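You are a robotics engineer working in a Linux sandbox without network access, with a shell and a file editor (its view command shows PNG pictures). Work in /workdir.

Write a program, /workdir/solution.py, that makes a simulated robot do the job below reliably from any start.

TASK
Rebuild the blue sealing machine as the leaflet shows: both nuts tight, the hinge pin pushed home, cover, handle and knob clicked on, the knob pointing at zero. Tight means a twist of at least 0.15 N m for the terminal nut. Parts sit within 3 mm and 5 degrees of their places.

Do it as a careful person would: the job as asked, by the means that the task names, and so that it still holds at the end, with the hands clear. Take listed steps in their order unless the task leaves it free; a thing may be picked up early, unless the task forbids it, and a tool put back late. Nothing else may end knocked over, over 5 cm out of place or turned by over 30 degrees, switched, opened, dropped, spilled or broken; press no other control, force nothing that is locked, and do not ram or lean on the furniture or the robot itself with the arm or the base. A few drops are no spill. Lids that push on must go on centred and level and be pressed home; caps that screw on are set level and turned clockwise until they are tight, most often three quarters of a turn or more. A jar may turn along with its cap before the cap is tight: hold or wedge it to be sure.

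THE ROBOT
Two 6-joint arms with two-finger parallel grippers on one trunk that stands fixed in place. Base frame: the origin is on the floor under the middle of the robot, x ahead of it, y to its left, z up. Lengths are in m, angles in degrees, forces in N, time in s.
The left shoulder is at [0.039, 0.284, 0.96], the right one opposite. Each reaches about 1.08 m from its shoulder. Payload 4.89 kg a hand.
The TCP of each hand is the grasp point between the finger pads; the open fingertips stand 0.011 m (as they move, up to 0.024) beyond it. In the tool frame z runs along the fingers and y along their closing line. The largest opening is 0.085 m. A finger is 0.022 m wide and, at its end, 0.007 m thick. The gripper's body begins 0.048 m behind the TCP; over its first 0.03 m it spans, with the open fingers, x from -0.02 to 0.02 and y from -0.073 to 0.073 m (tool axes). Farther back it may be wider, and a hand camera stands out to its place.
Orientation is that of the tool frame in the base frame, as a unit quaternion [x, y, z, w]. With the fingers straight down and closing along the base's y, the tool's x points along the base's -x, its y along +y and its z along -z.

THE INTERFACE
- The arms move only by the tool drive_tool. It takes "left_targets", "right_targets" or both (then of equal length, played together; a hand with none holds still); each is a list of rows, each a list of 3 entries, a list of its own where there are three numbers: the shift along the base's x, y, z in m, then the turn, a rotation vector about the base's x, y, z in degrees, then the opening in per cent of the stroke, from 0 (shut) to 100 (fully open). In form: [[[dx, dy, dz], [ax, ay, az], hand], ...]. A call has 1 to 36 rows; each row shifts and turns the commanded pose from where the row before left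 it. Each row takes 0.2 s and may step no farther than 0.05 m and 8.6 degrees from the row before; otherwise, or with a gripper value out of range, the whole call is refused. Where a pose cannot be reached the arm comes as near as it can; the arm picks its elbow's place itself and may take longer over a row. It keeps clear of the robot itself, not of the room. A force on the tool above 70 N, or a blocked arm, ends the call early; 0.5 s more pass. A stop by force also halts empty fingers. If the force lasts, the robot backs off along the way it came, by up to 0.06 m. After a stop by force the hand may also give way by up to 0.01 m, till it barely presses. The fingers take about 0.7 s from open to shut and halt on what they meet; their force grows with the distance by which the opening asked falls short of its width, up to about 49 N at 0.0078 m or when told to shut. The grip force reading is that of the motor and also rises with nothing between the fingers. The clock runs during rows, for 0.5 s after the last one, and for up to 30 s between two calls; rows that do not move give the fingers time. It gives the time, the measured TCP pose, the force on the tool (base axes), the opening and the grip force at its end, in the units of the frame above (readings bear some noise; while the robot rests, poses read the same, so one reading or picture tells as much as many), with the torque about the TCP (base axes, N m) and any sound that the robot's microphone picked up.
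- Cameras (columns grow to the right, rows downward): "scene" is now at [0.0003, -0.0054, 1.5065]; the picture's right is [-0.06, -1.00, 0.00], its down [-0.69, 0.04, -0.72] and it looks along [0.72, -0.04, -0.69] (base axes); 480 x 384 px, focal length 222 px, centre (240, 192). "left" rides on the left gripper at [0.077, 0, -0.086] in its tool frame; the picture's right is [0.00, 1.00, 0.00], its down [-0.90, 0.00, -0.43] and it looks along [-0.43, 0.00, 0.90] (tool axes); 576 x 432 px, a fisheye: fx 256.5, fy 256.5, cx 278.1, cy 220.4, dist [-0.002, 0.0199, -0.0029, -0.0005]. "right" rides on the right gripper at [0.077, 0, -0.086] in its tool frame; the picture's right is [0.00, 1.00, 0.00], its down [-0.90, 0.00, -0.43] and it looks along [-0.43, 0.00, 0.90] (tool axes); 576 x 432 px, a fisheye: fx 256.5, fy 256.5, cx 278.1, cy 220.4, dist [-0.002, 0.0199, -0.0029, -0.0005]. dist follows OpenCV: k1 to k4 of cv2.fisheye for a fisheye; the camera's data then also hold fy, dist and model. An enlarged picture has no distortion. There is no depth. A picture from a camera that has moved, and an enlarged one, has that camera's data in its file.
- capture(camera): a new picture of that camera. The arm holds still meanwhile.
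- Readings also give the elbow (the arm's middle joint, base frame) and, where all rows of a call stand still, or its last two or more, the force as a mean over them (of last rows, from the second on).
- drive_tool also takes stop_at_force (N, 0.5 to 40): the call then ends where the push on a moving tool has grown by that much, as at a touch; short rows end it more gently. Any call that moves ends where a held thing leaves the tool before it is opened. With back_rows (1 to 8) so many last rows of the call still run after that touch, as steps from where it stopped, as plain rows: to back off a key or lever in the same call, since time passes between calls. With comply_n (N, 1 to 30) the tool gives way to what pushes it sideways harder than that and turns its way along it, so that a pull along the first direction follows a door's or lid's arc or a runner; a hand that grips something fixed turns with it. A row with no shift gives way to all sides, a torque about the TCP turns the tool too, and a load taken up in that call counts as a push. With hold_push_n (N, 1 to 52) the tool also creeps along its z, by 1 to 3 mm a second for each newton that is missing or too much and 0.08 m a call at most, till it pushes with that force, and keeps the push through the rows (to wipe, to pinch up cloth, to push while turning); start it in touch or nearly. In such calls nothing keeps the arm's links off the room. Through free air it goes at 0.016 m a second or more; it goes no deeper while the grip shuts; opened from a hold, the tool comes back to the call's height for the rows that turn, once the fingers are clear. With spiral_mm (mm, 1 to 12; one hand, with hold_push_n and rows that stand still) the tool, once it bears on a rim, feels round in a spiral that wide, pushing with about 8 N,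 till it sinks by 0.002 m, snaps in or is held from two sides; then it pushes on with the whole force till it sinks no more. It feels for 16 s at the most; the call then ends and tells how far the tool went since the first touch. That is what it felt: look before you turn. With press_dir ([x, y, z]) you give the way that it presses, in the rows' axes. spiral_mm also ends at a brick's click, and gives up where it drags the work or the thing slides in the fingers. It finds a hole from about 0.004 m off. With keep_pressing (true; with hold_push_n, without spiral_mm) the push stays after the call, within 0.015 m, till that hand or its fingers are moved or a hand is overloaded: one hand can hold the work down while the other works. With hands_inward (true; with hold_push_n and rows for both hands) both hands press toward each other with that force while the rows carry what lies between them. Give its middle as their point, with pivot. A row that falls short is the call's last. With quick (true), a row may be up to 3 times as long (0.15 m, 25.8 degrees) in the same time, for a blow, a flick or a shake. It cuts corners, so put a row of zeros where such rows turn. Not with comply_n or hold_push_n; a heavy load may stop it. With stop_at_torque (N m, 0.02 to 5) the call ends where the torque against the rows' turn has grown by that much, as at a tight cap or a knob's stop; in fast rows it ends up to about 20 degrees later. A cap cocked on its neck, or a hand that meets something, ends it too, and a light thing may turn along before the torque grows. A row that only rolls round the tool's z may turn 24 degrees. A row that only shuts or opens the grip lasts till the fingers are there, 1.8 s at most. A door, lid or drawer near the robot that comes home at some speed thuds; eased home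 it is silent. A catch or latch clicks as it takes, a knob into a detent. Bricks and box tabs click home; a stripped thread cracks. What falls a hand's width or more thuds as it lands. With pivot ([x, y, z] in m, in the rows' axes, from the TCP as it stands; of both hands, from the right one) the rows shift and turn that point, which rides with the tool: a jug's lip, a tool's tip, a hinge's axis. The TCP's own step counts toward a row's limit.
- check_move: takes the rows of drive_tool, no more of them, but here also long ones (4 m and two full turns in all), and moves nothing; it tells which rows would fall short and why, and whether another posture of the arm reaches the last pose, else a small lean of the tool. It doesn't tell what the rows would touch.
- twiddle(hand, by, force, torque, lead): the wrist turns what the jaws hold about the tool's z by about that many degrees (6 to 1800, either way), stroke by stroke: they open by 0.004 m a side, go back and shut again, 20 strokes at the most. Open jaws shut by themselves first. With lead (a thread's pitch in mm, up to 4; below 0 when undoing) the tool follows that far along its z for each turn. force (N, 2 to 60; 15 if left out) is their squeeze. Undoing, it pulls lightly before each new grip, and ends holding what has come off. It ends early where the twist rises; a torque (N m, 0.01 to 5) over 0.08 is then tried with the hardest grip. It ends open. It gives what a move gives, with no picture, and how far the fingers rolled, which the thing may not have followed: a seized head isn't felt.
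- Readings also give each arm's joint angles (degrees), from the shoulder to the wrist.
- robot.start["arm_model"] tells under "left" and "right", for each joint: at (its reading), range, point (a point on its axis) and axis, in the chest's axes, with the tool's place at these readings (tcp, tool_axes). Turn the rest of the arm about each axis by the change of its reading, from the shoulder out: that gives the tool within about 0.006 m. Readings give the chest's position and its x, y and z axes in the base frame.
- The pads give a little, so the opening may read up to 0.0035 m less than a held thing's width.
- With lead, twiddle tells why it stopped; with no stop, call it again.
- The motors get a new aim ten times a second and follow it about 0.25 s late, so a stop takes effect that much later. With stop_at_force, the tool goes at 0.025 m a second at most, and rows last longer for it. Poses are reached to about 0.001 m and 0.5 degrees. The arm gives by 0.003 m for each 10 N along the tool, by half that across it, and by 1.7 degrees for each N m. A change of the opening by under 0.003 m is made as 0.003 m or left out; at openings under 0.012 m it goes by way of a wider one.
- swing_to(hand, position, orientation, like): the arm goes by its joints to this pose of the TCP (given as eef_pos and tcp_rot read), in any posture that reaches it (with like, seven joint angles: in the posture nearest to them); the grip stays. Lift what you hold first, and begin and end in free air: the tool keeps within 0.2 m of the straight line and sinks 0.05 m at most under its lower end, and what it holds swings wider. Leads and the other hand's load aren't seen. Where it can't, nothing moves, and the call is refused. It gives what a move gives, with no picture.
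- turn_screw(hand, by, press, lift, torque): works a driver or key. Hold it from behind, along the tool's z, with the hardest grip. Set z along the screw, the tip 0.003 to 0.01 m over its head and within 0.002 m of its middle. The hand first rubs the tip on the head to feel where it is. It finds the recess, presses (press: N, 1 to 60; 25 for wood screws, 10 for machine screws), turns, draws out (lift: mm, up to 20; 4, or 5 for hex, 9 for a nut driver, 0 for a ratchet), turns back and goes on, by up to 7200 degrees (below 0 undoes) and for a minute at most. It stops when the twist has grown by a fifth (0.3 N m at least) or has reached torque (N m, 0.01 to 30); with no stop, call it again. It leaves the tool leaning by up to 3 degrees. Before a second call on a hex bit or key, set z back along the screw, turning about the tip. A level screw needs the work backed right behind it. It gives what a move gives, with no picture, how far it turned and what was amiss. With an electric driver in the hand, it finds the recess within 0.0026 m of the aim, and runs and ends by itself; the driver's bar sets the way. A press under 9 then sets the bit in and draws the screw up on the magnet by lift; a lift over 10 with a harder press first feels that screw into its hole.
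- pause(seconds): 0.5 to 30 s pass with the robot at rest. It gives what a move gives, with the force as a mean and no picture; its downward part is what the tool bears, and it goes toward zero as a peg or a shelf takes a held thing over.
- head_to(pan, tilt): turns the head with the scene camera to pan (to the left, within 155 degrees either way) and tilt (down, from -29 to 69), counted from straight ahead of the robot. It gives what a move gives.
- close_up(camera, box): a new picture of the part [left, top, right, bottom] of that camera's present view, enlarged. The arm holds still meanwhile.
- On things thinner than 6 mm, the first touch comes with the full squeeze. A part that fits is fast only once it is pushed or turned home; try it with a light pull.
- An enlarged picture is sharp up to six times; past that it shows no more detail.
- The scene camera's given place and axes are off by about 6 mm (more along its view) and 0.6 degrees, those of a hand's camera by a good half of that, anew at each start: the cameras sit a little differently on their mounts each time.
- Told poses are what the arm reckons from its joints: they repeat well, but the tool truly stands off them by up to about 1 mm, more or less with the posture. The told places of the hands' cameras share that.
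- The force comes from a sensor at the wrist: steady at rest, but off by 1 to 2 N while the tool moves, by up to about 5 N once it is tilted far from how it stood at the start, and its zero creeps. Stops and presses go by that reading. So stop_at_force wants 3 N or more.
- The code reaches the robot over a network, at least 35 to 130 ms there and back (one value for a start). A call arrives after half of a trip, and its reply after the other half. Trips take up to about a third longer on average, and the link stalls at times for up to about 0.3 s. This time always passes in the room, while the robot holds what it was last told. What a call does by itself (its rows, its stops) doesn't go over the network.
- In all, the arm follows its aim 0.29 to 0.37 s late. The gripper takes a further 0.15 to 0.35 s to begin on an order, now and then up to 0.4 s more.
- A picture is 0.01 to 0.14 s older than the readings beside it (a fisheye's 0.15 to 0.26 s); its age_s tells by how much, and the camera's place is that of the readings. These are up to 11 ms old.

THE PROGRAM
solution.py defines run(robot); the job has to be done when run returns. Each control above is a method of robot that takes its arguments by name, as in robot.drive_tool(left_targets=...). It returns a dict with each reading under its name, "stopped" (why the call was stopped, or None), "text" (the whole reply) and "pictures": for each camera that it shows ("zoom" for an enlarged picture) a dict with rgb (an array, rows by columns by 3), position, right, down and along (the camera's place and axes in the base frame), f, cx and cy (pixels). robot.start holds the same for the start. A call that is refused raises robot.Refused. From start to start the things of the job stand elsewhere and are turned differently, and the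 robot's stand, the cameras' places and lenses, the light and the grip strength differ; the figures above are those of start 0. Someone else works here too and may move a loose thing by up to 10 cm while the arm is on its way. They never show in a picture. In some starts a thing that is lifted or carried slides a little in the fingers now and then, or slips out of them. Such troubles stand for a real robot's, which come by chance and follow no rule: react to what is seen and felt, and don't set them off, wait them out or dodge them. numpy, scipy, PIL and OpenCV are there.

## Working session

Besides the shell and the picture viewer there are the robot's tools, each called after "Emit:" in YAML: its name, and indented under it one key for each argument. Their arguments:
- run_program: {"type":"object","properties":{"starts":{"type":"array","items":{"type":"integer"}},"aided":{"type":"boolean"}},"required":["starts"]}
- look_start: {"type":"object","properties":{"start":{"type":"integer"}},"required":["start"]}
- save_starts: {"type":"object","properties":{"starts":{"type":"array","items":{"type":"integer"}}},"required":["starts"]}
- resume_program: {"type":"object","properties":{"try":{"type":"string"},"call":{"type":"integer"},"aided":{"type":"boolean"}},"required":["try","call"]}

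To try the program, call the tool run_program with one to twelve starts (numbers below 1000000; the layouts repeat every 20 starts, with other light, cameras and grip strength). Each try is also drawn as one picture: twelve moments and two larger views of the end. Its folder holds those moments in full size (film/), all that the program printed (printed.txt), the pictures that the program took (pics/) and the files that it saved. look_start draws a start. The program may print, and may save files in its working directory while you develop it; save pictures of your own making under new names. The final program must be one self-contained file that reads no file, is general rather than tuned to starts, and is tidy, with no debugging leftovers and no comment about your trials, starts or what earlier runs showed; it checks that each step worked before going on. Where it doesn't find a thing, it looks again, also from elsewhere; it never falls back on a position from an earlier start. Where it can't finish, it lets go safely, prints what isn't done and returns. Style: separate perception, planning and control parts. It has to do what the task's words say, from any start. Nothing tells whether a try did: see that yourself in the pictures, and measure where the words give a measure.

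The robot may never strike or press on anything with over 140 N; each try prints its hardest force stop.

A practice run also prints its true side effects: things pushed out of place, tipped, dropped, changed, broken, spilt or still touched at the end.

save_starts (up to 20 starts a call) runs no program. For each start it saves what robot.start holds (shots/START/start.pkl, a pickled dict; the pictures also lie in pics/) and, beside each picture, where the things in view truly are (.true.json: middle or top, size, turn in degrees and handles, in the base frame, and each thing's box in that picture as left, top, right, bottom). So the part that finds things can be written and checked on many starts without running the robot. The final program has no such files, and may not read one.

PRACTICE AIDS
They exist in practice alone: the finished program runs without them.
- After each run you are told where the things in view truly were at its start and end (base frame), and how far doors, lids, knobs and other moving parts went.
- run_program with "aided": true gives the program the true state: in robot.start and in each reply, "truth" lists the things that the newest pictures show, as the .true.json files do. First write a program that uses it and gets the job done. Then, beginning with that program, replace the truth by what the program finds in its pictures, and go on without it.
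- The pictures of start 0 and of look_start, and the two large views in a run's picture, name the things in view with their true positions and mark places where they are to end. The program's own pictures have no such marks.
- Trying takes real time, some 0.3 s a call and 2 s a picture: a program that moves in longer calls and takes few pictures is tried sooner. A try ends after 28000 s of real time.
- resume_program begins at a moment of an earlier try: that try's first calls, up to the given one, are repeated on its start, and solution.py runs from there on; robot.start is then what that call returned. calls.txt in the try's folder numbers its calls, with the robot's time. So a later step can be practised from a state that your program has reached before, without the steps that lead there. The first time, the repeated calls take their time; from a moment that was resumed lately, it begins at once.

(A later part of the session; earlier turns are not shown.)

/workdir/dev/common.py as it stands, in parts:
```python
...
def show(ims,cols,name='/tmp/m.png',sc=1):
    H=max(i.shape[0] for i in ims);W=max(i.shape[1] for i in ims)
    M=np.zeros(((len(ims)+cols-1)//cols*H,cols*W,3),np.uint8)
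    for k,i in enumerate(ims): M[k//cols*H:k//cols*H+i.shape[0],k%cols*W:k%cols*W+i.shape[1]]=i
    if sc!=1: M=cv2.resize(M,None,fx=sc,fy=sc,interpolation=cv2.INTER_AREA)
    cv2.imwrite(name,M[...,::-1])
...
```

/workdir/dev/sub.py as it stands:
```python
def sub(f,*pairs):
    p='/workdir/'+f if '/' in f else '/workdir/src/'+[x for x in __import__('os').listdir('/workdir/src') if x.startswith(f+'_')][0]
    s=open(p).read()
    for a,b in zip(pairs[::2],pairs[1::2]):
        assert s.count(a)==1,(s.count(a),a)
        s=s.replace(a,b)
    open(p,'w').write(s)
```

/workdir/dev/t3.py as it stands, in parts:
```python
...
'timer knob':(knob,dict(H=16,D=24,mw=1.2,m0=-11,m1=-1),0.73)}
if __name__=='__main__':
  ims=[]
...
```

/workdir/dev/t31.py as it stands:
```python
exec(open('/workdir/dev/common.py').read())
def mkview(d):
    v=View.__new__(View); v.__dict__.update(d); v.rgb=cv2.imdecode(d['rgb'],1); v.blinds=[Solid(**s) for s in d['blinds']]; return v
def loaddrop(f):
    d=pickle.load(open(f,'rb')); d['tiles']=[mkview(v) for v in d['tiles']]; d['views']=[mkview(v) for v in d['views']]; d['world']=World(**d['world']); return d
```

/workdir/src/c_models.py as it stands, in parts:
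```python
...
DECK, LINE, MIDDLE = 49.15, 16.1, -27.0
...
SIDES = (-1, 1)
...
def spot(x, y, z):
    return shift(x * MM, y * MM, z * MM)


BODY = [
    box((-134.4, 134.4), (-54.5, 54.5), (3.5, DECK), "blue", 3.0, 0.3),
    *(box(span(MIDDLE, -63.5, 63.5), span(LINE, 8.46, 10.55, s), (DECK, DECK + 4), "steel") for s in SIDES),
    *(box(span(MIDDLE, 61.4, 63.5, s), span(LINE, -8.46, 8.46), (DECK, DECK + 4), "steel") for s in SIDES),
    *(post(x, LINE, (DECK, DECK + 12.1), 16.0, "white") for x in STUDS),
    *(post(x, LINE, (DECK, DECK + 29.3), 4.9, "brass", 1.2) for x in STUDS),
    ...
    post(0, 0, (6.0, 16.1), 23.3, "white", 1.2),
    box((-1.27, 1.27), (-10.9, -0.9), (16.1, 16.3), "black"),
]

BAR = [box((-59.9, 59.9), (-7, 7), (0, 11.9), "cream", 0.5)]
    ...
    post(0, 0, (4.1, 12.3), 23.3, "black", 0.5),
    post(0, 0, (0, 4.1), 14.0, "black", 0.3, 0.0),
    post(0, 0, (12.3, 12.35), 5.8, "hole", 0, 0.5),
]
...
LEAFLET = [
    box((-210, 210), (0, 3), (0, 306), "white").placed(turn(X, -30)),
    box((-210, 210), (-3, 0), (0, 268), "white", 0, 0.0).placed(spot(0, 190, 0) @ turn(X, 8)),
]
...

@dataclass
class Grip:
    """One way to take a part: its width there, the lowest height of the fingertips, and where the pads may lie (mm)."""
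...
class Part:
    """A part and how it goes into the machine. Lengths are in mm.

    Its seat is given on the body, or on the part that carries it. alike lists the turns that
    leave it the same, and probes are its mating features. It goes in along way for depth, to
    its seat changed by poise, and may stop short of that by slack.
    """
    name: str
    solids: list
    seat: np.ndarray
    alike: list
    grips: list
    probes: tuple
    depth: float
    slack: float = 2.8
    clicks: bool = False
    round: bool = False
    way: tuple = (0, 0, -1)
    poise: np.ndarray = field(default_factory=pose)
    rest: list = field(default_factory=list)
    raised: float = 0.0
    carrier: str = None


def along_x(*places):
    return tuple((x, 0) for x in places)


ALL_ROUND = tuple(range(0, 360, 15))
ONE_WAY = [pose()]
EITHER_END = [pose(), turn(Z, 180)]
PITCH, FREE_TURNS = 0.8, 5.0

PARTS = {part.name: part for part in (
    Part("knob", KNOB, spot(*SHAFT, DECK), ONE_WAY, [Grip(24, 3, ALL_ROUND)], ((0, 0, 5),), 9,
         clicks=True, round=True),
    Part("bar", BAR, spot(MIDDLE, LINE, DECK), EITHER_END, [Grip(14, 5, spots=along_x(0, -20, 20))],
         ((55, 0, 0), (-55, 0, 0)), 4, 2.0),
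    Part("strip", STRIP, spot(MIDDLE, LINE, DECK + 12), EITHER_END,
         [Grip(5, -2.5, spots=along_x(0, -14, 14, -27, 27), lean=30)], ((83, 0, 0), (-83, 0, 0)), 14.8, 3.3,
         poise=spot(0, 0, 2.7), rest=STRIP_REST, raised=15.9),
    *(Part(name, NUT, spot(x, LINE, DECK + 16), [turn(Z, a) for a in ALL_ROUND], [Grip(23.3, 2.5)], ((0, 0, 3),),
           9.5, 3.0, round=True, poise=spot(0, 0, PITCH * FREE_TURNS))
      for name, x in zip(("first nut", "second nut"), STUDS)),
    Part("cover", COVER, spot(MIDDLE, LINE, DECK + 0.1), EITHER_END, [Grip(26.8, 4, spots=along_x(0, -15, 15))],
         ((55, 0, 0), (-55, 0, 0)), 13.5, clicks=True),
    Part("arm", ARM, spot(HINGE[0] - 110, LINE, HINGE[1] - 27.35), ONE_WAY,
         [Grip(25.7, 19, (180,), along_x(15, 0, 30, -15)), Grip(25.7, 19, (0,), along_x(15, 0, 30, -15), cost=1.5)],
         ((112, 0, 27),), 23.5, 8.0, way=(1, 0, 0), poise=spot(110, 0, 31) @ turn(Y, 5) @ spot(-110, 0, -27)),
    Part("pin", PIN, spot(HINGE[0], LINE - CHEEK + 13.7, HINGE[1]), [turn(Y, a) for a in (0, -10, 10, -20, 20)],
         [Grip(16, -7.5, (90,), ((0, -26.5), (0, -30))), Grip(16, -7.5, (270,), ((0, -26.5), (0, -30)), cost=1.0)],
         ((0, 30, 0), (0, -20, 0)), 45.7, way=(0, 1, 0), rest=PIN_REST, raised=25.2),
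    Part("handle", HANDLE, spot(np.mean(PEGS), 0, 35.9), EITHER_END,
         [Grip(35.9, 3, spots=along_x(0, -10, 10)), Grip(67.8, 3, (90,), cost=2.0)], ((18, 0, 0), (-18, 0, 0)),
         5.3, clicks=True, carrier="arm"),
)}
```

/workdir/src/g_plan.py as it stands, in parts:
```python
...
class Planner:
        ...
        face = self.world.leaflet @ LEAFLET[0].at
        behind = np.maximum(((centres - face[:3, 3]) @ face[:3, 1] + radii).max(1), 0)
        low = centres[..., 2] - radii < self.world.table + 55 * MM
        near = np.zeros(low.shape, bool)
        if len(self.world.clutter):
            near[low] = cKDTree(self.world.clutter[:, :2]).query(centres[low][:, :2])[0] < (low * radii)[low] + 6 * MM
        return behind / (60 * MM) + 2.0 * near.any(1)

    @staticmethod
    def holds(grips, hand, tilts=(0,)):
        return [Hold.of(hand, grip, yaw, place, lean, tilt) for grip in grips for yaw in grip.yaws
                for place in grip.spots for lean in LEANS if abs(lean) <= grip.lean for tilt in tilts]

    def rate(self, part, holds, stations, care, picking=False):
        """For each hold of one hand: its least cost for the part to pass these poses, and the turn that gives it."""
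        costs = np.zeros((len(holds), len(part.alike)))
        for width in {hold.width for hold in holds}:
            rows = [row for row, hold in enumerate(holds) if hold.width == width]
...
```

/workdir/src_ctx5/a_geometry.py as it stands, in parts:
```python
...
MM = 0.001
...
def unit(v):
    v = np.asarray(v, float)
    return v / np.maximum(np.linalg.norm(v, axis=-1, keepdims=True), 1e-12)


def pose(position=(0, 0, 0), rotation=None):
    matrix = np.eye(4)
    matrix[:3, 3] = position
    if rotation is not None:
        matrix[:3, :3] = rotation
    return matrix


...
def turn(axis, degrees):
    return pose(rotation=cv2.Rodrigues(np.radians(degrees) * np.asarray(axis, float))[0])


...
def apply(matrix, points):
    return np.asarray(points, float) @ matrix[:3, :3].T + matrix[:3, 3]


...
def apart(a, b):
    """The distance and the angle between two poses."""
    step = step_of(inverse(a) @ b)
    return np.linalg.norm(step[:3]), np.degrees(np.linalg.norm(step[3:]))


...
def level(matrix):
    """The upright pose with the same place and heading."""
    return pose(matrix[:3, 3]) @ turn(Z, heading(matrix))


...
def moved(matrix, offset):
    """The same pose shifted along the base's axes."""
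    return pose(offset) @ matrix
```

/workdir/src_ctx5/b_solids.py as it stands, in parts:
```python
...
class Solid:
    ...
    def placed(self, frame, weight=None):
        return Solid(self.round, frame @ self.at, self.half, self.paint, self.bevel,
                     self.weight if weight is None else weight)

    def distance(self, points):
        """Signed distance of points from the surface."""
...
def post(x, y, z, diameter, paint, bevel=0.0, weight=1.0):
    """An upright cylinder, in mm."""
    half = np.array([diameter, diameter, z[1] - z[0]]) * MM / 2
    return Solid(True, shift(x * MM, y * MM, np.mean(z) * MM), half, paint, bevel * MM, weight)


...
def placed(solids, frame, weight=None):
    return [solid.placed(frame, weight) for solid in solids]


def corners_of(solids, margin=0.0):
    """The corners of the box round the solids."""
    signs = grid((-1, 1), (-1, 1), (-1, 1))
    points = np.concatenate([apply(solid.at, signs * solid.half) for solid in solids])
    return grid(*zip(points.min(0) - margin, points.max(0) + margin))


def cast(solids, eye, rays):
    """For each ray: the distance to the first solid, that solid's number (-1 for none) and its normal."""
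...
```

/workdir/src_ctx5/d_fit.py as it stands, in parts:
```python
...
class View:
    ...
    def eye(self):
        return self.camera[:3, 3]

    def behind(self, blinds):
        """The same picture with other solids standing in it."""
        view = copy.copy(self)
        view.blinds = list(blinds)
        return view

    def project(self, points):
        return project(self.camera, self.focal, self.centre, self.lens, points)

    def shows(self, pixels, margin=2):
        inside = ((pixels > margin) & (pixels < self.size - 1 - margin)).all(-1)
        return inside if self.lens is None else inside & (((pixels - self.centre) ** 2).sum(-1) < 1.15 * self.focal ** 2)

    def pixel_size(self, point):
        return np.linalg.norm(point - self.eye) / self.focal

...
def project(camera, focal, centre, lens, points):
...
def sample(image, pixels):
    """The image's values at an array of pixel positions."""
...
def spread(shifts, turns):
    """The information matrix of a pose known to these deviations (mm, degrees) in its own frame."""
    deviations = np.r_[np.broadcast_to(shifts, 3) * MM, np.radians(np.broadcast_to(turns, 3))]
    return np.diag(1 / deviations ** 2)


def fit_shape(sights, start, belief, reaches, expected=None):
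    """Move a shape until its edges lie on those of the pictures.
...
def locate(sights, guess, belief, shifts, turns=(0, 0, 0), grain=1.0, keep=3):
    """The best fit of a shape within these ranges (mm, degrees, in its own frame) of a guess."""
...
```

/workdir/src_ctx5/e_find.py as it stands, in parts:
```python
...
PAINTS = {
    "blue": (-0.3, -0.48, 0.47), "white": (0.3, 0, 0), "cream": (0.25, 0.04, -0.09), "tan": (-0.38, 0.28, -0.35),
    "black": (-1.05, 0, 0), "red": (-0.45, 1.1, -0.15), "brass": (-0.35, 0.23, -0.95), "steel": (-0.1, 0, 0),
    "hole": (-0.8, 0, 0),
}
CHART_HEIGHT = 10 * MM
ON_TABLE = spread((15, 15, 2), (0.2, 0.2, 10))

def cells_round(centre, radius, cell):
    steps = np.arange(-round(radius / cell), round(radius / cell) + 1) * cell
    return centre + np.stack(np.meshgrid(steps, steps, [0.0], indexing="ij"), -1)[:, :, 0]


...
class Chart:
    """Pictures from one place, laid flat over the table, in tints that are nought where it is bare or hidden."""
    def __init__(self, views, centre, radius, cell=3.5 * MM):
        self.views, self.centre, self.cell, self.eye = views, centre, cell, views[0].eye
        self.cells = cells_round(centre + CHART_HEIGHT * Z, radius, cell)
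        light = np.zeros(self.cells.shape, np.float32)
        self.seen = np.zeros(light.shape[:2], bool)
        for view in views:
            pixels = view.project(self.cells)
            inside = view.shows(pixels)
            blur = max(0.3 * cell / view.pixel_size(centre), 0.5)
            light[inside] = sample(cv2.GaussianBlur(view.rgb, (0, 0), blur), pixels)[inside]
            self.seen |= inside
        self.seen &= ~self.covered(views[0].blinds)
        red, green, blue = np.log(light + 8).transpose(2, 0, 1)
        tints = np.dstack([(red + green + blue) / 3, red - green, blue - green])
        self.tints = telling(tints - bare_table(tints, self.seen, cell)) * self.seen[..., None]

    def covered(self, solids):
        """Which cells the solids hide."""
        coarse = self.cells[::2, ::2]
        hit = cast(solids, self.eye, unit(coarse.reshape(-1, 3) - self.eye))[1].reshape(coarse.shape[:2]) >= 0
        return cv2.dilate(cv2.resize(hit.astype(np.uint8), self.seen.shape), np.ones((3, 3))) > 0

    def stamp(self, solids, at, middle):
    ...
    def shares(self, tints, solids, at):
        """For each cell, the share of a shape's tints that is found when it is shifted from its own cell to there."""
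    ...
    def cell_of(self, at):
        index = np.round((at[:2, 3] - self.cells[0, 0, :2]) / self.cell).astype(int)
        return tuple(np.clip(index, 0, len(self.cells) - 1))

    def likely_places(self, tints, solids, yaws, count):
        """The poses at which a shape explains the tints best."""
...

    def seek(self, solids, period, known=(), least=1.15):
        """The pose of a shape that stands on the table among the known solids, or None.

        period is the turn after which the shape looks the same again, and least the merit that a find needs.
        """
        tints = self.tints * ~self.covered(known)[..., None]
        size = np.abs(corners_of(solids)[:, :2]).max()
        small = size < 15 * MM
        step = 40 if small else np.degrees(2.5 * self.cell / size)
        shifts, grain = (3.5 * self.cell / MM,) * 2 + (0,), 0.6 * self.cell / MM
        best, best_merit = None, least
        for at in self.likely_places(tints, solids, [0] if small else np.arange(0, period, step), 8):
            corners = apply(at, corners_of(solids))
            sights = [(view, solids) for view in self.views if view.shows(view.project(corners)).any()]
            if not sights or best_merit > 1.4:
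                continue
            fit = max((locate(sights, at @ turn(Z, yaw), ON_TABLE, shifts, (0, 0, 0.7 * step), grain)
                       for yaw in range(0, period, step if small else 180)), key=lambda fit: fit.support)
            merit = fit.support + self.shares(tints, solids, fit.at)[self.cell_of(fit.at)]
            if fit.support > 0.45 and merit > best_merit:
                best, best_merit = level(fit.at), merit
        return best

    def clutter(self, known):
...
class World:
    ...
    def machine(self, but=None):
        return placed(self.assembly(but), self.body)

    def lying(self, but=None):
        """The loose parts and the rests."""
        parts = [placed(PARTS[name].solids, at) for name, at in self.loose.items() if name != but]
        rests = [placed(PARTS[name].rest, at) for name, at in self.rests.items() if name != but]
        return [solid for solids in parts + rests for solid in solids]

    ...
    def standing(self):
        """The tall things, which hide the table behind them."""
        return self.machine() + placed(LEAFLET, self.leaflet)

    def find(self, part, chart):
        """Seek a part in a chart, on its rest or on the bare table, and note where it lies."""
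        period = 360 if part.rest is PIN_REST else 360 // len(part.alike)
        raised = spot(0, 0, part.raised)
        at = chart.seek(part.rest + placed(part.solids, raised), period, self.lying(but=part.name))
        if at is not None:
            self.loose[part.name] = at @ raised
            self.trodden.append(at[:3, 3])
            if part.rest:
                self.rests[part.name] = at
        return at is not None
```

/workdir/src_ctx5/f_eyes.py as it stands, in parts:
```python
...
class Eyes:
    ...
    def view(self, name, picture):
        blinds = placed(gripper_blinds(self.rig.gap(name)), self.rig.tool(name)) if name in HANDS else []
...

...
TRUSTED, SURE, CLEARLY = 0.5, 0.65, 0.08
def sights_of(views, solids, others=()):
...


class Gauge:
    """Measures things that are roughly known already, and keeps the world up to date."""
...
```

View /tmp/m.png

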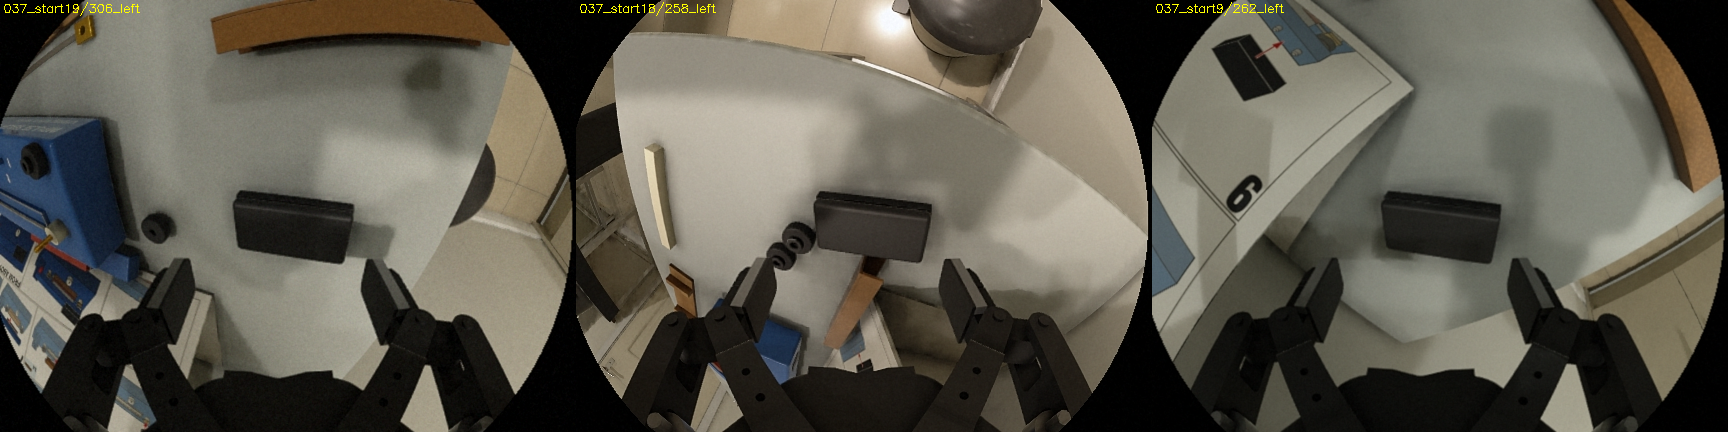

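```bash
cd /workdir && cat > /tmp/a.py <<'E'
exec(open('/workdir/dev/t31.py').read())
def flat(d,r=.42,cell=.001):
    c=cells_round(d['world'].body[:3,3]+.005*Z,r,cell)[::-1,::-1]; im=np.zeros(c.shape,np.uint8)
    for v in d['tiles']:
        p=v.project(c); m=v.shows(p); im[m]=sample(v.rgb,p)[m]
    return im
show([flat(loaddrop('/workdir/runs/037_start10/drop_second_nut.pkl')),flat(loaddrop('/workdir/runs/037_start15/drop_first_nut.pkl'))],2)
E
python3 /tmp/a.py; sed -n '/def flat/,/return im/p' /tmp/a.py >> dev/t31.py
```

```text
(no output)
```

View /tmp/m.png

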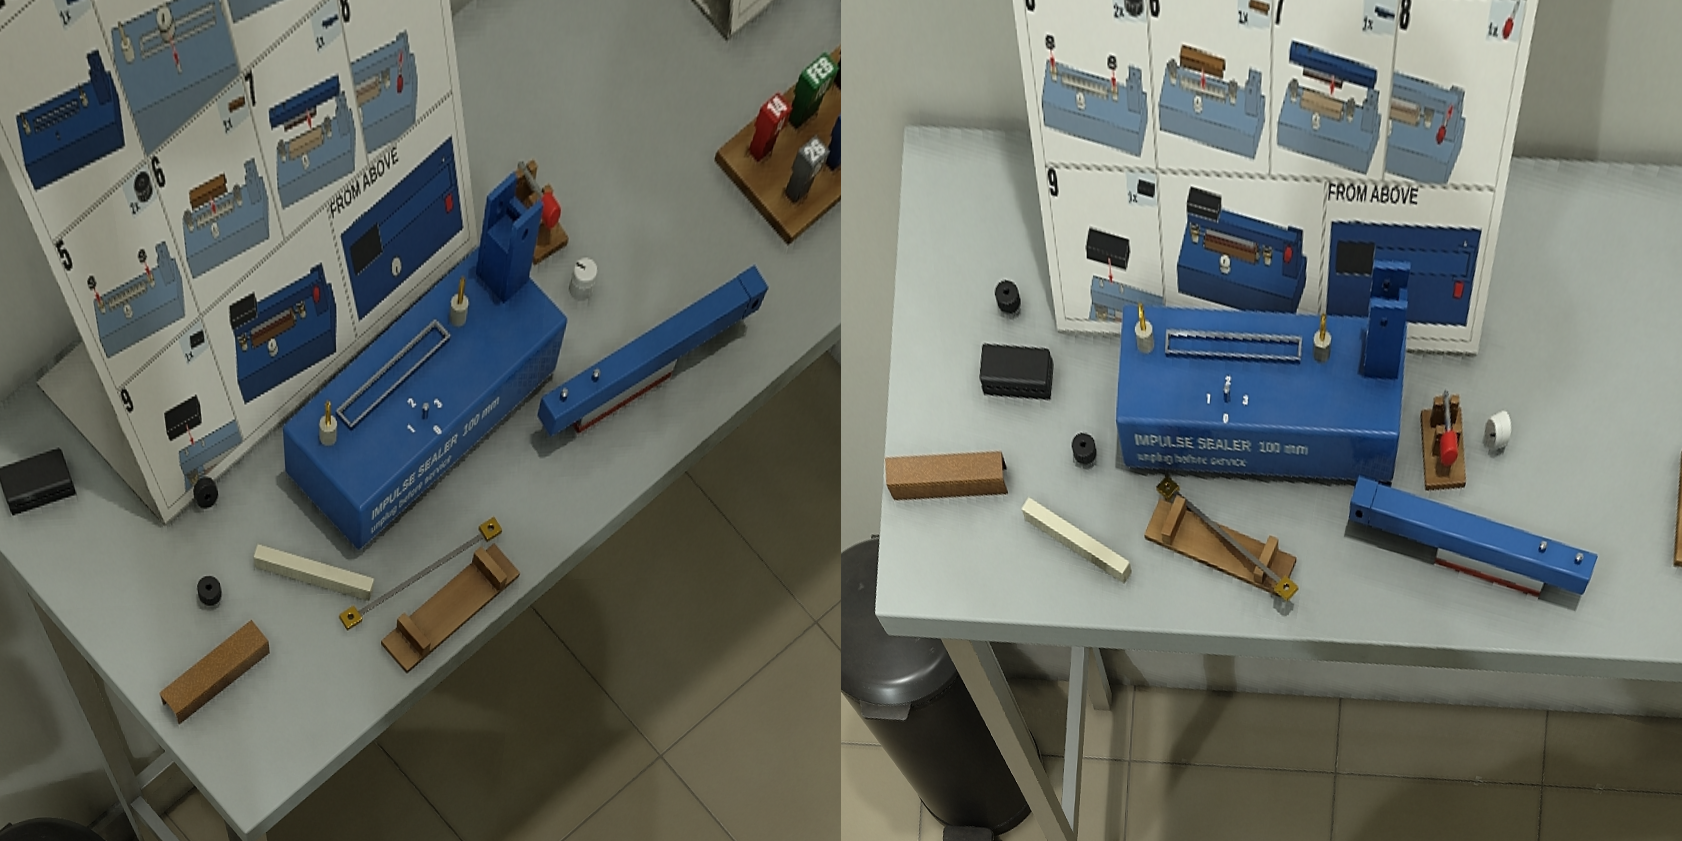

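```bash
cd /workdir && cat > /tmp/a.py <<'E'
exec(open('/workdir/dev/t31.py').read())
ims=[]
for f in sorted(glob.glob('/workdir/runs/037_*/drop_*.pkl'),key=lambda f:f.split('_')[-1]):
    d=pickle.load(open(f,'rb'))
    if not d['views']: continue
    v=mkview(d['views'][1]); im=v.rgb; h,w=im.shape[:2]; P=v.project(np.array(d['truth']['centre'])); r=int((np.abs(corners_of(PARTS[d['name']].solids)).max()+.012)/v.pixel_size(np.array(d['truth']['centre'])))
    im=cv2.getRectSubPix(im,(2*r,2*r),tuple(map(float,P))); im=cv2.resize(im,(210,210),interpolation=cv2.INTER_AREA); im=(255*(im/255.)**.7).astype(np.uint8)
    cv2.putText(im,f.split('start')[1].split('/')[0]+' %d'%d['truth']['tilt'],(3,14),0,.5,(255,255,0),1); ims.append(im)
show(ims,8)
E
python3 /tmp/a.py
```

```text
(no output)
```

View /tmp/m.png

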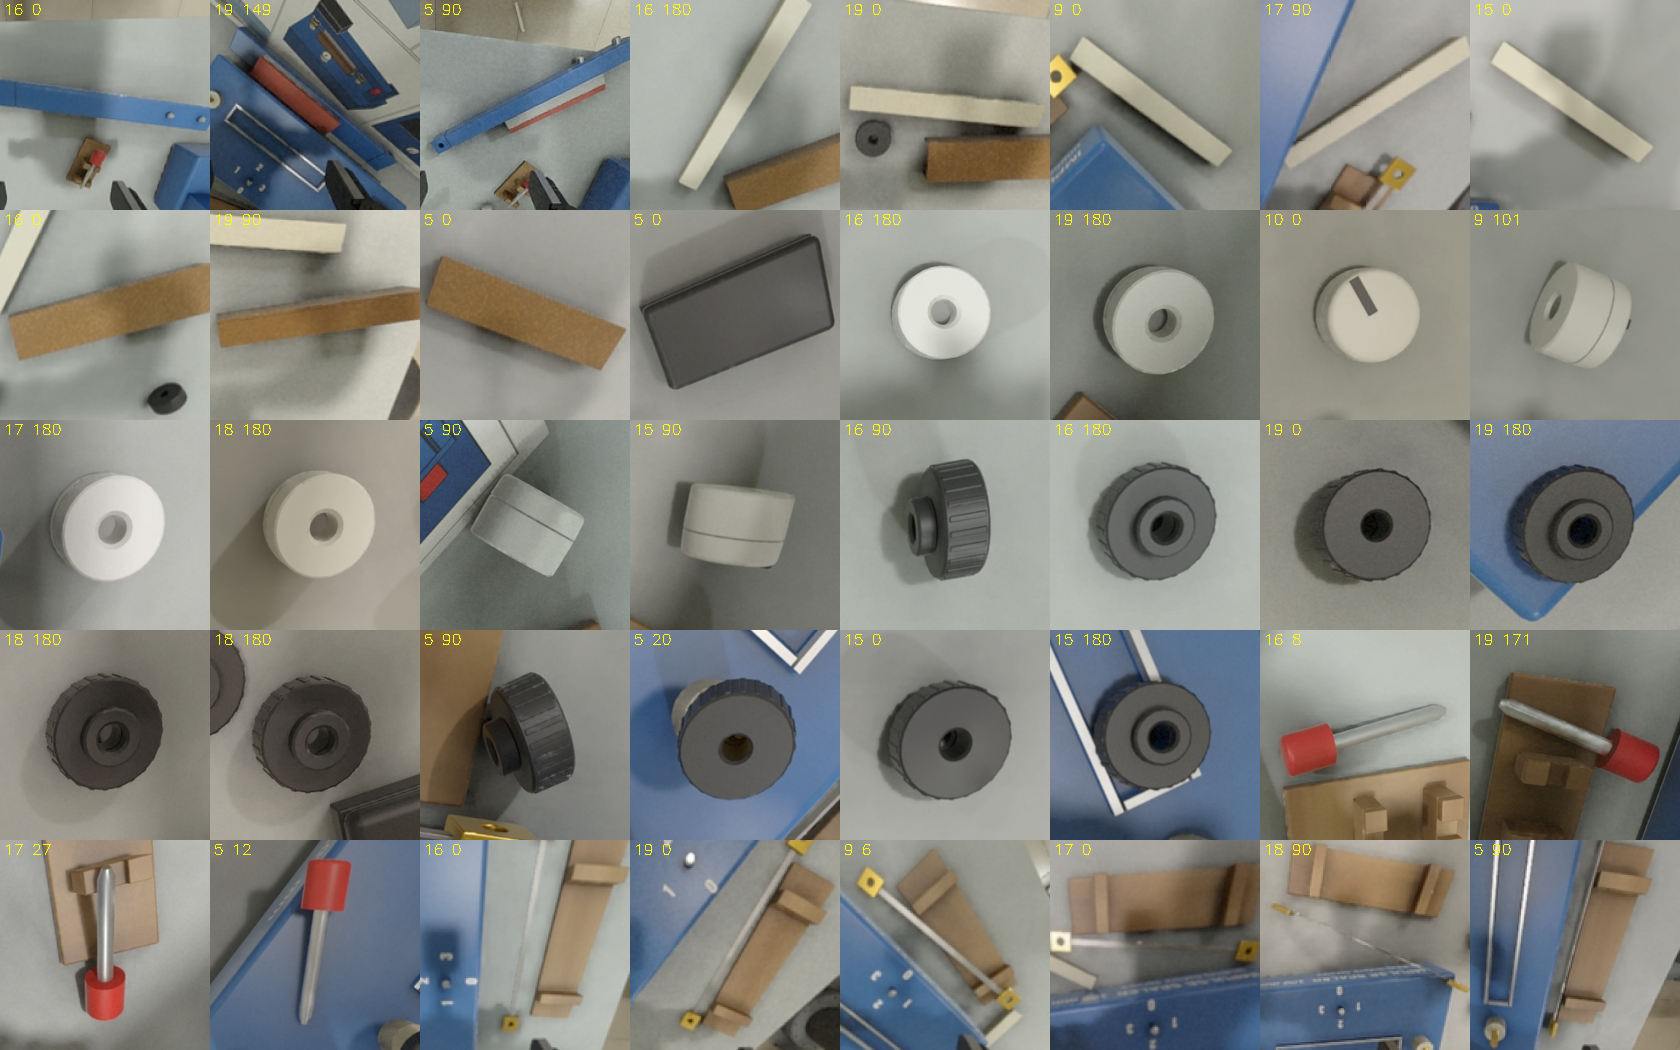

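```bash
cd /workdir && python3 - <<'E'
exec(open('/workdir/dev/sub.py').read())
sub('c','''(16.1, 16.3), "black"),
]''','''(16.1, 16.3), "black"),
    post(0, 0, (0.25, 0.3), 8.2, "steel"),
]''',
'''    post(0, 0, (0, 4.1), 14.0, "black", 0.3, 0.0),
''','''    post(0, 0, (0.05, 4.1), 12.0, "black", 0.3),
    post(0, 0, (0, 0.05), 7.4, "hole", 0, 0.5),
''',
'''    leave it the same, and probes are its mating features. It goes in along way for depth, to
    its seat changed by poise, and may stop short of that by slack.
''','''    leave it the same, attitudes those in which it may come to lie, and probes are its mating
    features. It goes in along way for depth, to its seat changed by poise, and may stop short
    of that by slack.
''',
'''    carrier: str = None

''','''    carrier: str = None
    attitudes: tuple = (UPRIGHT,)

    @property
    def size(self):
        return np.ptp(corners_of(self.solids), axis=0).max() / 2

    def lie(self, attitude):
        """The part's pose over a place on the ground, as it rests there in an attitude."""
        corners = corners_of(placed(self.solids, attitude))
        return moved(attitude, -np.r_[corners.mean(0)[:2], corners[:, 2].min()])

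    def attitude(self, at):
        """The attitude that has the same side up as a pose."""
        return max(SIDES_UP, key=lambda attitude: attitude[2, :3] @ at[2, :3])

    def wrongness(self, at):
        """How many quarter turns between the fingers it takes to get the part upright from a pose."""
        up = self.attitude(at)[2, :3]
        return 0 if up[2] > 0.5 else 1 if abs(up[0]) > 0.5 else 2

''',
'''@dataclass
class Grip:''','''UPRIGHT, INVERTED = pose(), turn(Y, 180)
ON_END, ON_SIDE = ([turn(axis, 90 * s) for s in SIDES] for axis in (Y, X))
SIDES_UP = (UPRIGHT, INVERTED, *ON_END, *ON_SIDE)


@dataclass
class Grip:''',
'''         clicks=True, round=True),''','''         clicks=True, round=True, attitudes=(UPRIGHT, INVERTED, ON_END[0])),''',
'''(-55, 0, 0)), 4, 2.0),''','''(-55, 0, 0)), 4, 2.0, attitudes=(UPRIGHT, ON_SIDE[0])),''',
'''poise=spot(0, 0, PITCH * FREE_TURNS))''','''poise=spot(0, 0, PITCH * FREE_TURNS), attitudes=(UPRIGHT, INVERTED, ON_END[0]))''',
'''13.5, clicks=True),''','''13.5, clicks=True, attitudes=(UPRIGHT, INVERTED, ON_SIDE[0])),''',
'''@ spot(-110, 0, -27)),''','''@ spot(-110, 0, -27),
         attitudes=(UPRIGHT, *ON_SIDE)),''',
'''raised=25.2),''','''raised=25.2,
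         attitudes=(turn(Z, 90) @ turn(X, -8),)),''',
'''carrier="arm"),''','''carrier="arm", attitudes=(UPRIGHT, INVERTED, ON_SIDE[0])),''')

sub('e','''        self.seen &= ~self.covered(views[0].blinds)
''','''        self.seen &= ~self.covered(views[0].blinds, 1)
''',
'''    def covered(self, solids):
        """Which cells the solids hide."""
        coarse = self.cells[::2, ::2]
        hit = cast(solids, self.eye, unit(coarse.reshape(-1, 3) - self.eye))[1].reshape(coarse.shape[:2]) >= 0
        return cv2.dilate(cv2.resize(hit.astype(np.uint8), self.seen.shape), np.ones((3, 3))) > 0
''','''    def covered(self, solids, widening=3):
        """Which cells the solids hide."""
        coarse = self.cells[::2, ::2] + self.cell / 2 * (X + Y)
        hit = cast(solids, self.eye, unit(coarse.reshape(-1, 3) - self.eye))[1].reshape(coarse.shape[:2]) >= 0
        hit = np.kron(hit, np.ones((2, 2), np.uint8))[:len(self.cells), :len(self.cells)]
        return cv2.dilate(hit, np.ones((widening, widening))) > 0

    def unexplained(self, known):
        """The tints without the known solids. What lies on a blue or tan one stays, where its hue is another."""
        explained = self.covered([solid for solid in known if solid.paint not in BACKDROPS])
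        for paint in BACKDROPS:
            hue = unit(PAINTS[paint][1:])
            along, aside = self.tints[..., 1:] @ hue, self.tints[..., 1:] @ (hue[1], -hue[0])
            alike = (along > 0.15) & (np.abs(aside) < 0.1 + 0.3 * along)
            explained |= alike & self.covered([solid for solid in known if solid.paint == paint], 5)
        return self.tints * ~explained[..., None]
''',
'''CHART_HEIGHT = 10 * MM
''','''BACKDROPS = ("blue", "tan")
CHART_HEIGHT = 10 * MM
''',
'''    def seek(self, solids, period, known=(), least=1.15):
        """The pose of a shape that stands on the table among the known solids, or None.

        period is the turn after which the shape looks the same again, and least the merit that a find needs.
        """
        tints = self.tints * ~self.covered(known)[..., None]
        size''','''    def finds(self, tints, solids, period, count):
        """Yield places where a shape may stand, each as its merit, the support of its edges and its pose.

        period is the turn after which the shape looks the same again.
        """
        size''',
'''        best, best_merit = None, least
        for at in self.likely_places(tints, solids, [0] if small else np.arange(0, period, step), 8):
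''','''        for at in self.likely_places(tints, solids, [0] if small else np.arange(0, period, step), count):
''',
'''            if not sights or best_merit > 1.4:
                continue
            fit = max((locate(sights, at @ turn(Z, yaw), ON_TABLE, shifts, (0, 0, 0.7 * step), grain)
                       for yaw in range(0, period, step if small else 180)), key=lambda fit: fit.support)
            merit = fit.support + self.shares(tints, solids, fit.at)[self.cell_of(fit.at)]
            if fit.support > 0.45 and merit > best_merit:
                best, best_merit = level(fit.at), merit
        return best
''','''            if sights:
                fit = max((locate(sights, at @ turn(Z, yaw), ON_TABLE, shifts, (0, 0, 0.7 * step), grain)
                           for yaw in range(0, period, step if small else 180)), key=lambda fit: fit.support)
                yield fit.support + self.shares(tints, solids, fit.at)[self.cell_of(fit.at)], fit.support, level(fit.at)

    def seek(self, solids, period, known=(), least=1.15):
        """The pose of a shape that stands among the known solids, if one has the least merit; else None."""
        best, best_merit = None, least
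        for merit, support, at in self.finds(self.tints * ~self.covered(known)[..., None], solids, period, 8):
            if support > 0.45 and merit > best_merit:
                best, best_merit = at, merit
            if best_merit > 1.4:
                break
        return best
''')
E
cat > dev/t32.py <<'E'
exec(open('/workdir/dev/t31.py').read())
def guesses(world,part,views,centre,radius):
    views=[v.behind(v.blinds+placed(LEAFLET,world.leaflet)) for v in views]; out=[]
    chart=Chart(views,np.r_[centre[:2],world.table],radius)
    tints=chart.unexplained(world.machine()+world.lying())
    for k,att in enumerate(part.attitudes):
        so=placed(part.solids,part.lie(att)); step=np.degrees(2.5*chart.cell/part.size)
        for at in chart.likely_places(tints,so,[0] if part.round else np.arange(0,360,step),4):
            out.append((chart.shares(tints,so,at)[chart.cell_of(at)],k,at))
    return sorted(out,key=lambda o:-o[0]),chart,tints
if __name__=='__main__':
  for f in sorted(glob.glob('/workdir/runs/037_*/drop_*.pkl'),key=lambda f:f.split('_')[-1]):
    d=loaddrop(f); t=d['truth']
    if not t or t['centre'][2]<.7: continue
    W=d['world']; t0=time.time(); g,chart,tints=guesses(W,PARTS[d['name']],d['tiles'],W.body[:3,3],.6)
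    C=np.array(t['centre']); ray=unit(C-chart.eye); s=[];seen=[]
    for sh,k,at in g:
        p=at[:3,3]+.008*Z
        if any(np.linalg.norm(p-q)<.03 for q in seen): continue
        seen.append(p); s.append('%.2f@%.0f'%(sh,1000*np.linalg.norm(np.cross(p-C,ray))))
    print(f.split('start')[1][:-4].replace('/drop_',' '),t['tilt'],' '.join(s[:4]),'%.0fs'%(time.time()-t0))
E
python3 dev/t32.py
```

```text
16 arm 0 0.77@11 0.36@122 0.27@134 7s
19 arm 149 0.10@177 0.09@314 0.09@305 0.09@355 7s
5 arm 90 0.75@5 0.22@121 0.20@108 0.12@135 7s
16 bar 180 0.69@3 0.18@242 0.17@824 0.06@146 2s
19 bar 0 0.53@2 0.41@833 0.17@366 0.17@718 2s
9 bar 0 0.73@2 0.59@603 0.53@307 0.30@237 2s
17 bar 90 0.21@488 0.14@398 0.11@673 -0.18@608 2s
15 bar 0 0.67@2 0.27@772 0.20@362 0.13@622 2s
16 cover 0 0.83@3 0.49@431 0.49@236 0.48@511 3s
19 cover 90 0.81@4 0.50@392 0.50@384 0.48@506 3s
5 cover 0 0.88@3 0.49@624 0.49@512 0.47@459 3s
5 handle 0 0.72@4 0.41@215 0.36@214 0.30@248 2s
16 knob 180 0.40@285 0.35@73 0.30@2 0.26@612 1s
19 knob 180 0.39@3 0.34@187 0.32@426 0.29@70 1s
10 knob 0 0.69@5 0.44@465 0.35@557 0.25@463 1s
9 knob 101 0.54@4 0.33@630 0.29@85 0.28@510 1s
17 knob 180 0.35@320 0.22@612 0.18@681 0.12@646 1s
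18 knob 180 0.40@3 0.39@214 0.36@263 0.22@675 1s
5 knob 90 0.41@264 0.34@212 0.29@108 0.27@340 1s
15 knob 90 0.33@209 0.32@285 0.32@633 0.25@556 1s
16 first_nut 90 0.84@4 0.51@923 0.48@189 0.27@134 1s
16 second_nut 180 0.85@4 0.51@811 0.47@191 0.28@218 1s
19 first_nut 0 0.85@2 0.30@269 0.25@767 0.23@405 1s
19 second_nut 180 0.61@1 0.32@231 0.30@227 0.25@722 1s
18 first_nut 180 0.86@3 0.29@167 0.25@177 0.21@335 1s
18 second_nut 180 0.71@3 0.31@176 0.29@177 0.20@358 1s
5 first_nut 90 0.56@174 0.37@2 0.37@221 0.28@97 1s
5 second_nut 20 0.57@3 0.48@164 0.46@236 0.28@197 1s
15 first_nut 0 0.89@2 0.38@458 0.35@781 0.24@237 1s
15 second_nut 180 0.35@569 0.34@317 0.24@438 0.18@277 1s
16 pin 8 0.85@3 0.81@29 1s
19 pin 171 0.72@43 0.69@0 1s
17 pin 27 0.79@8 0.72@39 0.60@34 1s
5 pin 12 0.29@340 0.28@294 0.28@326 1s
16 strip 0 0.61@5 0.34@80 0.33@143 0.32@104 2s
19 strip 0 0.53@5 0.35@50 0.32@134 2s
9 strip 6 0.33@19 0.31@46 0.29@60 0.21@104 2s
17 strip 0 0.27@65 0.26@101 0.25@5 0.20@162 2s
18 strip 90 0.30@52 0.21@93 0.18@157 0.00@134 2s
5 strip 90 0.28@103 0.13@7 2s
```

```bash
cd /workdir && python3 - <<'E'
exec(open('/workdir/dev/sub.py').read())
sub('e','''self.covered(views[0].blinds, 1)''','''self.covered(views[0].blinds, 1, 0)''',
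'''    def covered(self, solids, widening=3):
        """Which cells the solids hide."""
        coarse = self.cells[::2, ::2] + self.cell / 2 * (X + Y)
        hit = cast(solids, self.eye, unit(coarse.reshape(-1, 3) - self.eye))[1].reshape(coarse.shape[:2]) >= 0
''','''    def covered(self, solids, widening=3, beyond=1.0):
        """In which cells the solids show, if they stand no farther than this beyond them."""
        sight = self.cells[::2, ::2] + self.cell / 2 * (X + Y) - self.eye
        depth = cast(solids, self.eye, unit(sight.reshape(-1, 3)))[0].reshape(sight.shape[:2])
        hit = depth < np.linalg.norm(sight, axis=-1) + beyond
''',
'''    def find(self, part, chart):''','''    def guesses(self, part, views, centre, radius):
        """Where pictures from one place hint at a lost part: a few places on the table or the deck, the likeliest first."""
        views = [view.behind(view.blinds + placed(LEAFLET, self.leaflet)) for view in views]
        known, finds = self.machine() + self.lying(), []
        table = Chart(views, np.r_[centre[:2], self.table], radius)
        deck = Chart(views, apply(self.body, DECK * MM * Z), 0.25)
        on_deck = BODY[0].placed(self.body).distance(deck.cells) < 2.5 * CHART_HEIGHT
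        for chart, ground in ((table, ~table.covered(self.machine(), 1, 0)), (deck, on_deck)):
            tints = chart.unexplained(known) * ground[..., None]
            chart.views = [view.behind(view.blinds + self.machine()) for view in views]
            for attitude in part.attitudes:
                finds += chart.finds(tints, placed(part.solids, part.lie(attitude)), part.period(attitude), 5)
        places = []
        for merit, _, at in sorted(finds, key=lambda find: -find[0]):
            if merit > 0.6 and all(apart(at, place)[0] > 30 * MM for place, _ in places):
                places.append((at, merit))
        return places[:4]

    def find(self, part, chart):''')
sub('c','''    def attitude(self, at):''','''    def period(self, attitude):
        """The turn on the ground after which the part looks about the same again."""
        if self.round:
            return 1 if abs(attitude[2, 2]) > 0.5 else 360
        return 180 if self.alike is EITHER_END and abs(attitude[2, 2]) > 0.5 else 360

    def attitude(self, at):''')
E
cat > dev/t32.py <<'E'
exec(open('/workdir/dev/t31.py').read())
from multiprocessing import Pool
def one(f):
    d=loaddrop(f); t=d['truth']
    if not t or t['centre'][2]<.7: return
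    W=d['world']; t0=time.time(); g=W.guesses(PARTS[d['name']],d['tiles'],W.body[:3,3],.6)
    C=np.array(t['centre']); ray=unit(C-d['tiles'][0].eye); pickle.dump(g,open(f[:-4]+'.guess','wb'))
    print(f.split('start')[1][:-4].replace('/drop_',' '),t['tilt'],' '.join('%.2f@%.0f'%(m,1000*np.linalg.norm(np.cross(at[:3,3]+.008*Z-C,ray))) for at,m in g),'%.0fs'%(time.time()-t0),flush=True)
cv2.setNumThreads(1)
Pool(2).map(one,[f for f in sorted(glob.glob('/workdir/runs/037_*/drop_*.pkl'),key=lambda f:f.split('_')[-1]) if (sys.argv[1:] or [''])[0] in f],1)
E
OMP_NUM_THREADS=1 OPENBLAS_NUM_THREADS=1 python3 dev/t32.py
```

```text
19 arm 149  15s
16 arm 0 1.74@8 0.76@118 0.70@288 22s
16 bar 180 1.70@0 0.82@824 4s
19 bar 0 1.51@2 1.00@216 0.93@832 4s
9 bar 0 1.60@2 1.05@603 0.72@231 0.69@300 4s
5 arm 90 1.80@4 19s
17 bar 90 0.94@253 0.82@152 0.62@492 3s
15 bar 0 1.71@1 0.76@770 4s
16 cover 0 1.80@2 0.95@394 0.81@402 0.81@435 5s
19 cover 90 1.83@3 0.91@393 0.79@236 0.78@624 5s
5 handle 0 1.65@2 0.92@248 0.83@212 0.71@221 4s
5 cover 0 1.91@1 0.81@594 0.77@691 0.71@548 5s
16 knob 180 1.59@1 1.01@85 0.70@65 0.70@546 8s
19 knob 180 1.12@2 0.83@180 0.82@292 0.71@44 8s
9 knob 101 0.79@3 0.61@511 7s
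10 knob 0 1.37@3 0.70@556 10s
17 knob 180 1.12@0 0.98@385 8s
18 knob 180 1.46@1 1.00@206 0.90@167 0.70@254 10s
5 knob 90 0.90@407 0.83@258 0.68@373 0.67@281 8s
15 knob 90 0.87@282 0.66@201 9s
16 first_nut 90 1.72@5 1.23@930 0.75@190 8s
16 second_nut 180 1.58@3 1.24@818 0.77@192 8s
19 first_nut 0 1.67@2 1.07@1 0.87@777 0.70@460 13s
19 second_nut 180 1.23@3 0.90@733 13s
18 first_nut 180 1.60@3 0.74@179 0.66@342 0.62@169 10s
18 second_nut 180 1.44@2 0.61@352 10s
5 first_nut 90 1.19@2 0.76@224 0.73@129 0.70@152 7s
5 second_nut 20 0.81@2 0.73@207 0.72@238 0.71@37 9s
15 first_nut 0 1.72@1 0.93@784 0.65@90 8s
16 pin 8 1.82@2 1.31@29 0.80@29 2s
19 pin 171 1.21@22 1.18@35 1.16@0 1.14@41 3s
15 second_nut 180 1.03@571 0.79@4 0.72@177 8s
17 pin 27 1.44@8 2s
5 pin 12 1.47@3 1.32@4 1.28@46 1.13@44 2s
16 strip 0 1.55@4 0.86@103 0.73@146 0.63@164 2s
19 strip 0 1.36@3 0.67@165 0.61@47 2s
9 strip 6 0.88@59 0.77@15 0.63@54 0.60@109 2s
17 strip 0 1.09@4 0.97@94 0.90@68 0.69@107 2s
18 strip 90 0.94@10 0.76@41 0.69@79 0.66@161 3s
5 strip 90 0.64@95 3s
```

```bash
cd /workdir && python3 - <<'E'
exec(open('/workdir/dev/sub.py').read())
sub('f','''    @staticmethod
    def by_mark''','''    def tumbled(self, views, part, place, eye):
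        """The pose of a part that lies anyhow, from pictures taken at two sides; or None.

        It was seen at a place on the ground from an eye, but may as well lie askew on something, nearer to that eye.
        """
        others = self.world.standing() + self.world.lying()
        nearer = (eye - place[:3, 3]) / (eye[2] - place[2, 3])
        swerve, pitch = (np.degrees(min(length * MM / part.size, 0.45)) for length in (13, 24))
        best, least = None, TRUSTED
        for rise in (0, 6, 16, 26):
            tilts = np.array([pitch * part.round, pitch]) * (rise > 0)
            belief = spread((12, 12, 6 if rise else 2), np.r_[np.maximum(tilts, 6 if rise else 0.2), swerve])
            for attitude in part.attitudes:
                lie, period = part.lie(attitude), part.period(attitude)
                sights = sights_of(views, placed(part.solids, lie), others)
                for yaw in range(0, period, 45 if part.round else 180):
                    fit = locate(sights, moved(place, rise * MM * nearer) @ turn(Z, yaw), belief,
                                 (12, 9, 6 * (rise > 0)), np.r_[tilts, swerve * (period > 1)], 3 if rise else 2)
                    fit = fit_shape(sights, fit.at, belief, (1.0, 0.6, 0.5))
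                    self.log.append((fit.support, rise, fit.at @ lie))
                    if fit.support - CLEARLY * (rise > 0) > least:
                        best, least = fit.at @ lie, fit.support - CLEARLY * (rise > 0)
            if least > 0.75:
                break
        return best

    @staticmethod
    def by_mark''')
E
cat > dev/t33.py <<'E'
exec(open('/workdir/dev/t31.py').read())
from multiprocessing import Pool
def one(f):
    d=loaddrop(f); t=d['truth']
    if not d['views']: return
    W=d['world']; part=PARTS[d['name']]; C=np.array(t['centre']); t0=time.time(); v=d['views']
    g=W.guesses(part,v[:1],C+[.01,-.01,0],.12+part.size); ray=unit(C-v[0].eye); t1=time.time()-t0
    off=[1000*np.linalg.norm(np.cross(at[:3,3]+.008*Z-C,ray)) for at,m in g]
    s=f.split('start')[1][:-4].replace('/drop_',' ')+' %d | '%t['tilt']+' '.join('%.2f@%.0f'%(m,o) for (at,m),o in zip(g[:3],off)); im=None
    if g and min(off)<25:
        G=Gauge(None,W); G.log=[]; at=G.tumbled(v[1::2],part,g[int(np.argmax(np.array(off)<25))][0],v[0].eye)
        mid=corners_of(part.solids).mean(0); tl=lambda a:np.degrees(np.arccos(np.clip(a[2,2],-1,1)))
        L=sorted(G.log,key=lambda l:-l[0]+CLEARLY*(l[1]>0)); b=L[0]; o=[l for l in L if l[2][2,:3]@b[2][2,:3]<.7][:1]
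        s+=' | '+'  '.join('sup %.2f rise %d tilt %.0f err %.0f'%(l[0],l[1],tl(l[2]),1000*np.linalg.norm(apply(l[2],mid)-C)) for l in [b]+o)
    print(s,'%.0f+%.0fs'%(t1,time.time()-t0-t1),flush=True)
cv2.setNumThreads(1)
Pool(2).map(one,[f for f in sorted(glob.glob('/workdir/runs/037_*/drop_*.pkl'),key=lambda f:f.split('_')[-1]) if any(a in f for a in sys.argv[1:] or [''])],1)
E
export OMP_NUM_THREADS=1 OPENBLAS_NUM_THREADS=1; python3 dev/t33.py
```

```text
19 arm 149 | 0.63@164 8+0s
16 arm 0 | 1.76@4 0.94@109 0.80@119 | sup 0.90 rise 0 tilt 0 err 1  sup 0.38 rise 0 tilt 90 err 7 13+3s
16 bar 180 | 1.31@1 | sup 0.77 rise 0 tilt 0 err 2  sup 0.60 rise 0 tilt 90 err 2 2+1s
19 bar 0 |  2+0s
9 bar 0 |  2+0s
5 arm 90 | 1.66@2 | sup 0.86 rise 0 tilt 90 err 2  sup 0.56 rise 0 tilt 90 err 13 13+3s
17 bar 90 | 1.64@1 0.74@176 | sup 0.98 rise 0 tilt 90 err 1  sup 0.63 rise 0 tilt 0 err 2 2+1s
15 bar 0 | 1.35@1 | sup 0.81 rise 0 tilt 0 err 1  sup 0.61 rise 0 tilt 90 err 4 2+1s
16 cover 0 | 1.52@1 0.92@98 0.82@114 | sup 0.90 rise 0 tilt 0 err 1  sup 0.48 rise 0 tilt 90 err 6 3+1s
19 cover 90 | 0.78@104 0.61@83 0.61@123 3+0s
5 cover 0 | 1.71@1 0.83@149 0.74@135 | sup 0.80 rise 0 tilt 0 err 1  sup 0.49 rise 0 tilt 90 err 9 3+1s
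5 handle 0 | 1.48@1 0.84@124 0.66@149 | sup 0.75 rise 0 tilt 0 err 1  sup 0.73 rise 0 tilt 180 err 3 2+12s
19 knob 180 | 0.83@129 5+0s
16 knob 180 | 1.28@1 0.77@64 0.68@172 | sup 0.50 rise 0 tilt 180 err 2  sup 0.43 rise 0 tilt 0 err 2 9+75s
10 knob 0 | 1.29@0 0.76@138 | sup 0.35 rise 0 tilt 0 err 7  sup 0.27 rise 0 tilt 180 err 2 8+71s
17 knob 180 | 0.66@111 5+0s
9 knob 101 | 1.41@1 0.67@80 | sup 0.46 rise 6 tilt 81 err 2  sup 0.45 rise 6 tilt 66 err 0 5+66s
5 knob 90 |  6+0s
18 knob 180 | 1.10@1 | sup 0.53 rise 0 tilt 180 err 1  sup 0.47 rise 0 tilt 0 err 1 5+81s
15 knob 90 | 1.03@1 | sup 0.71 rise 0 tilt 90 err 0  sup 0.26 rise 16 tilt 69 err 6 5+67s
5 second_nut 20 | 0.89@3 0.67@169 0.60@94 | sup 0.70 rise 26 tilt 20 err 1  sup 0.26 rise 0 tilt 90 err 21 4+91s
16 pin 8 | 1.40@0 1.09@43 | sup 0.70 rise 0 tilt 8 err 1 1+4s
19 pin 171 | 1.46@42 1.41@2 | sup 0.57 rise 0 tilt 8 err 3 2+5s
17 pin 27 | 1.39@4 1.20@41 | sup 0.65 rise 6 tilt 16 err 5 2+4s
5 pin 12 | 1.56@1 0.91@39 | sup 0.51 rise 0 tilt 8 err 0 1+4s
16 strip 0 | 1.39@1 1.04@165 0.87@111 | sup 0.77 rise 0 tilt 0 err 0 1+0s
19 strip 0 | 1.44@3 1.12@112 0.98@154 | sup 0.79 rise 0 tilt 0 err 1 2+0s
9 strip 6 | 1.03@124 0.94@155 0.90@59 2+0s
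17 strip 0 | 0.68@80 0.68@105 1+0s
18 strip 90 |  1+0s
5 strip 90 |  2+0s
15 second_nut 180 | 0.76@81 0.75@3 0.63@138 | sup 0.58 rise 16 tilt 5 err 4  sup 0.46 rise 0 tilt 180 err 1 9+99s
Still running in the background as job /tmp/bash_jobs.1000/745f2bc0eb74 (pid 3537).
```

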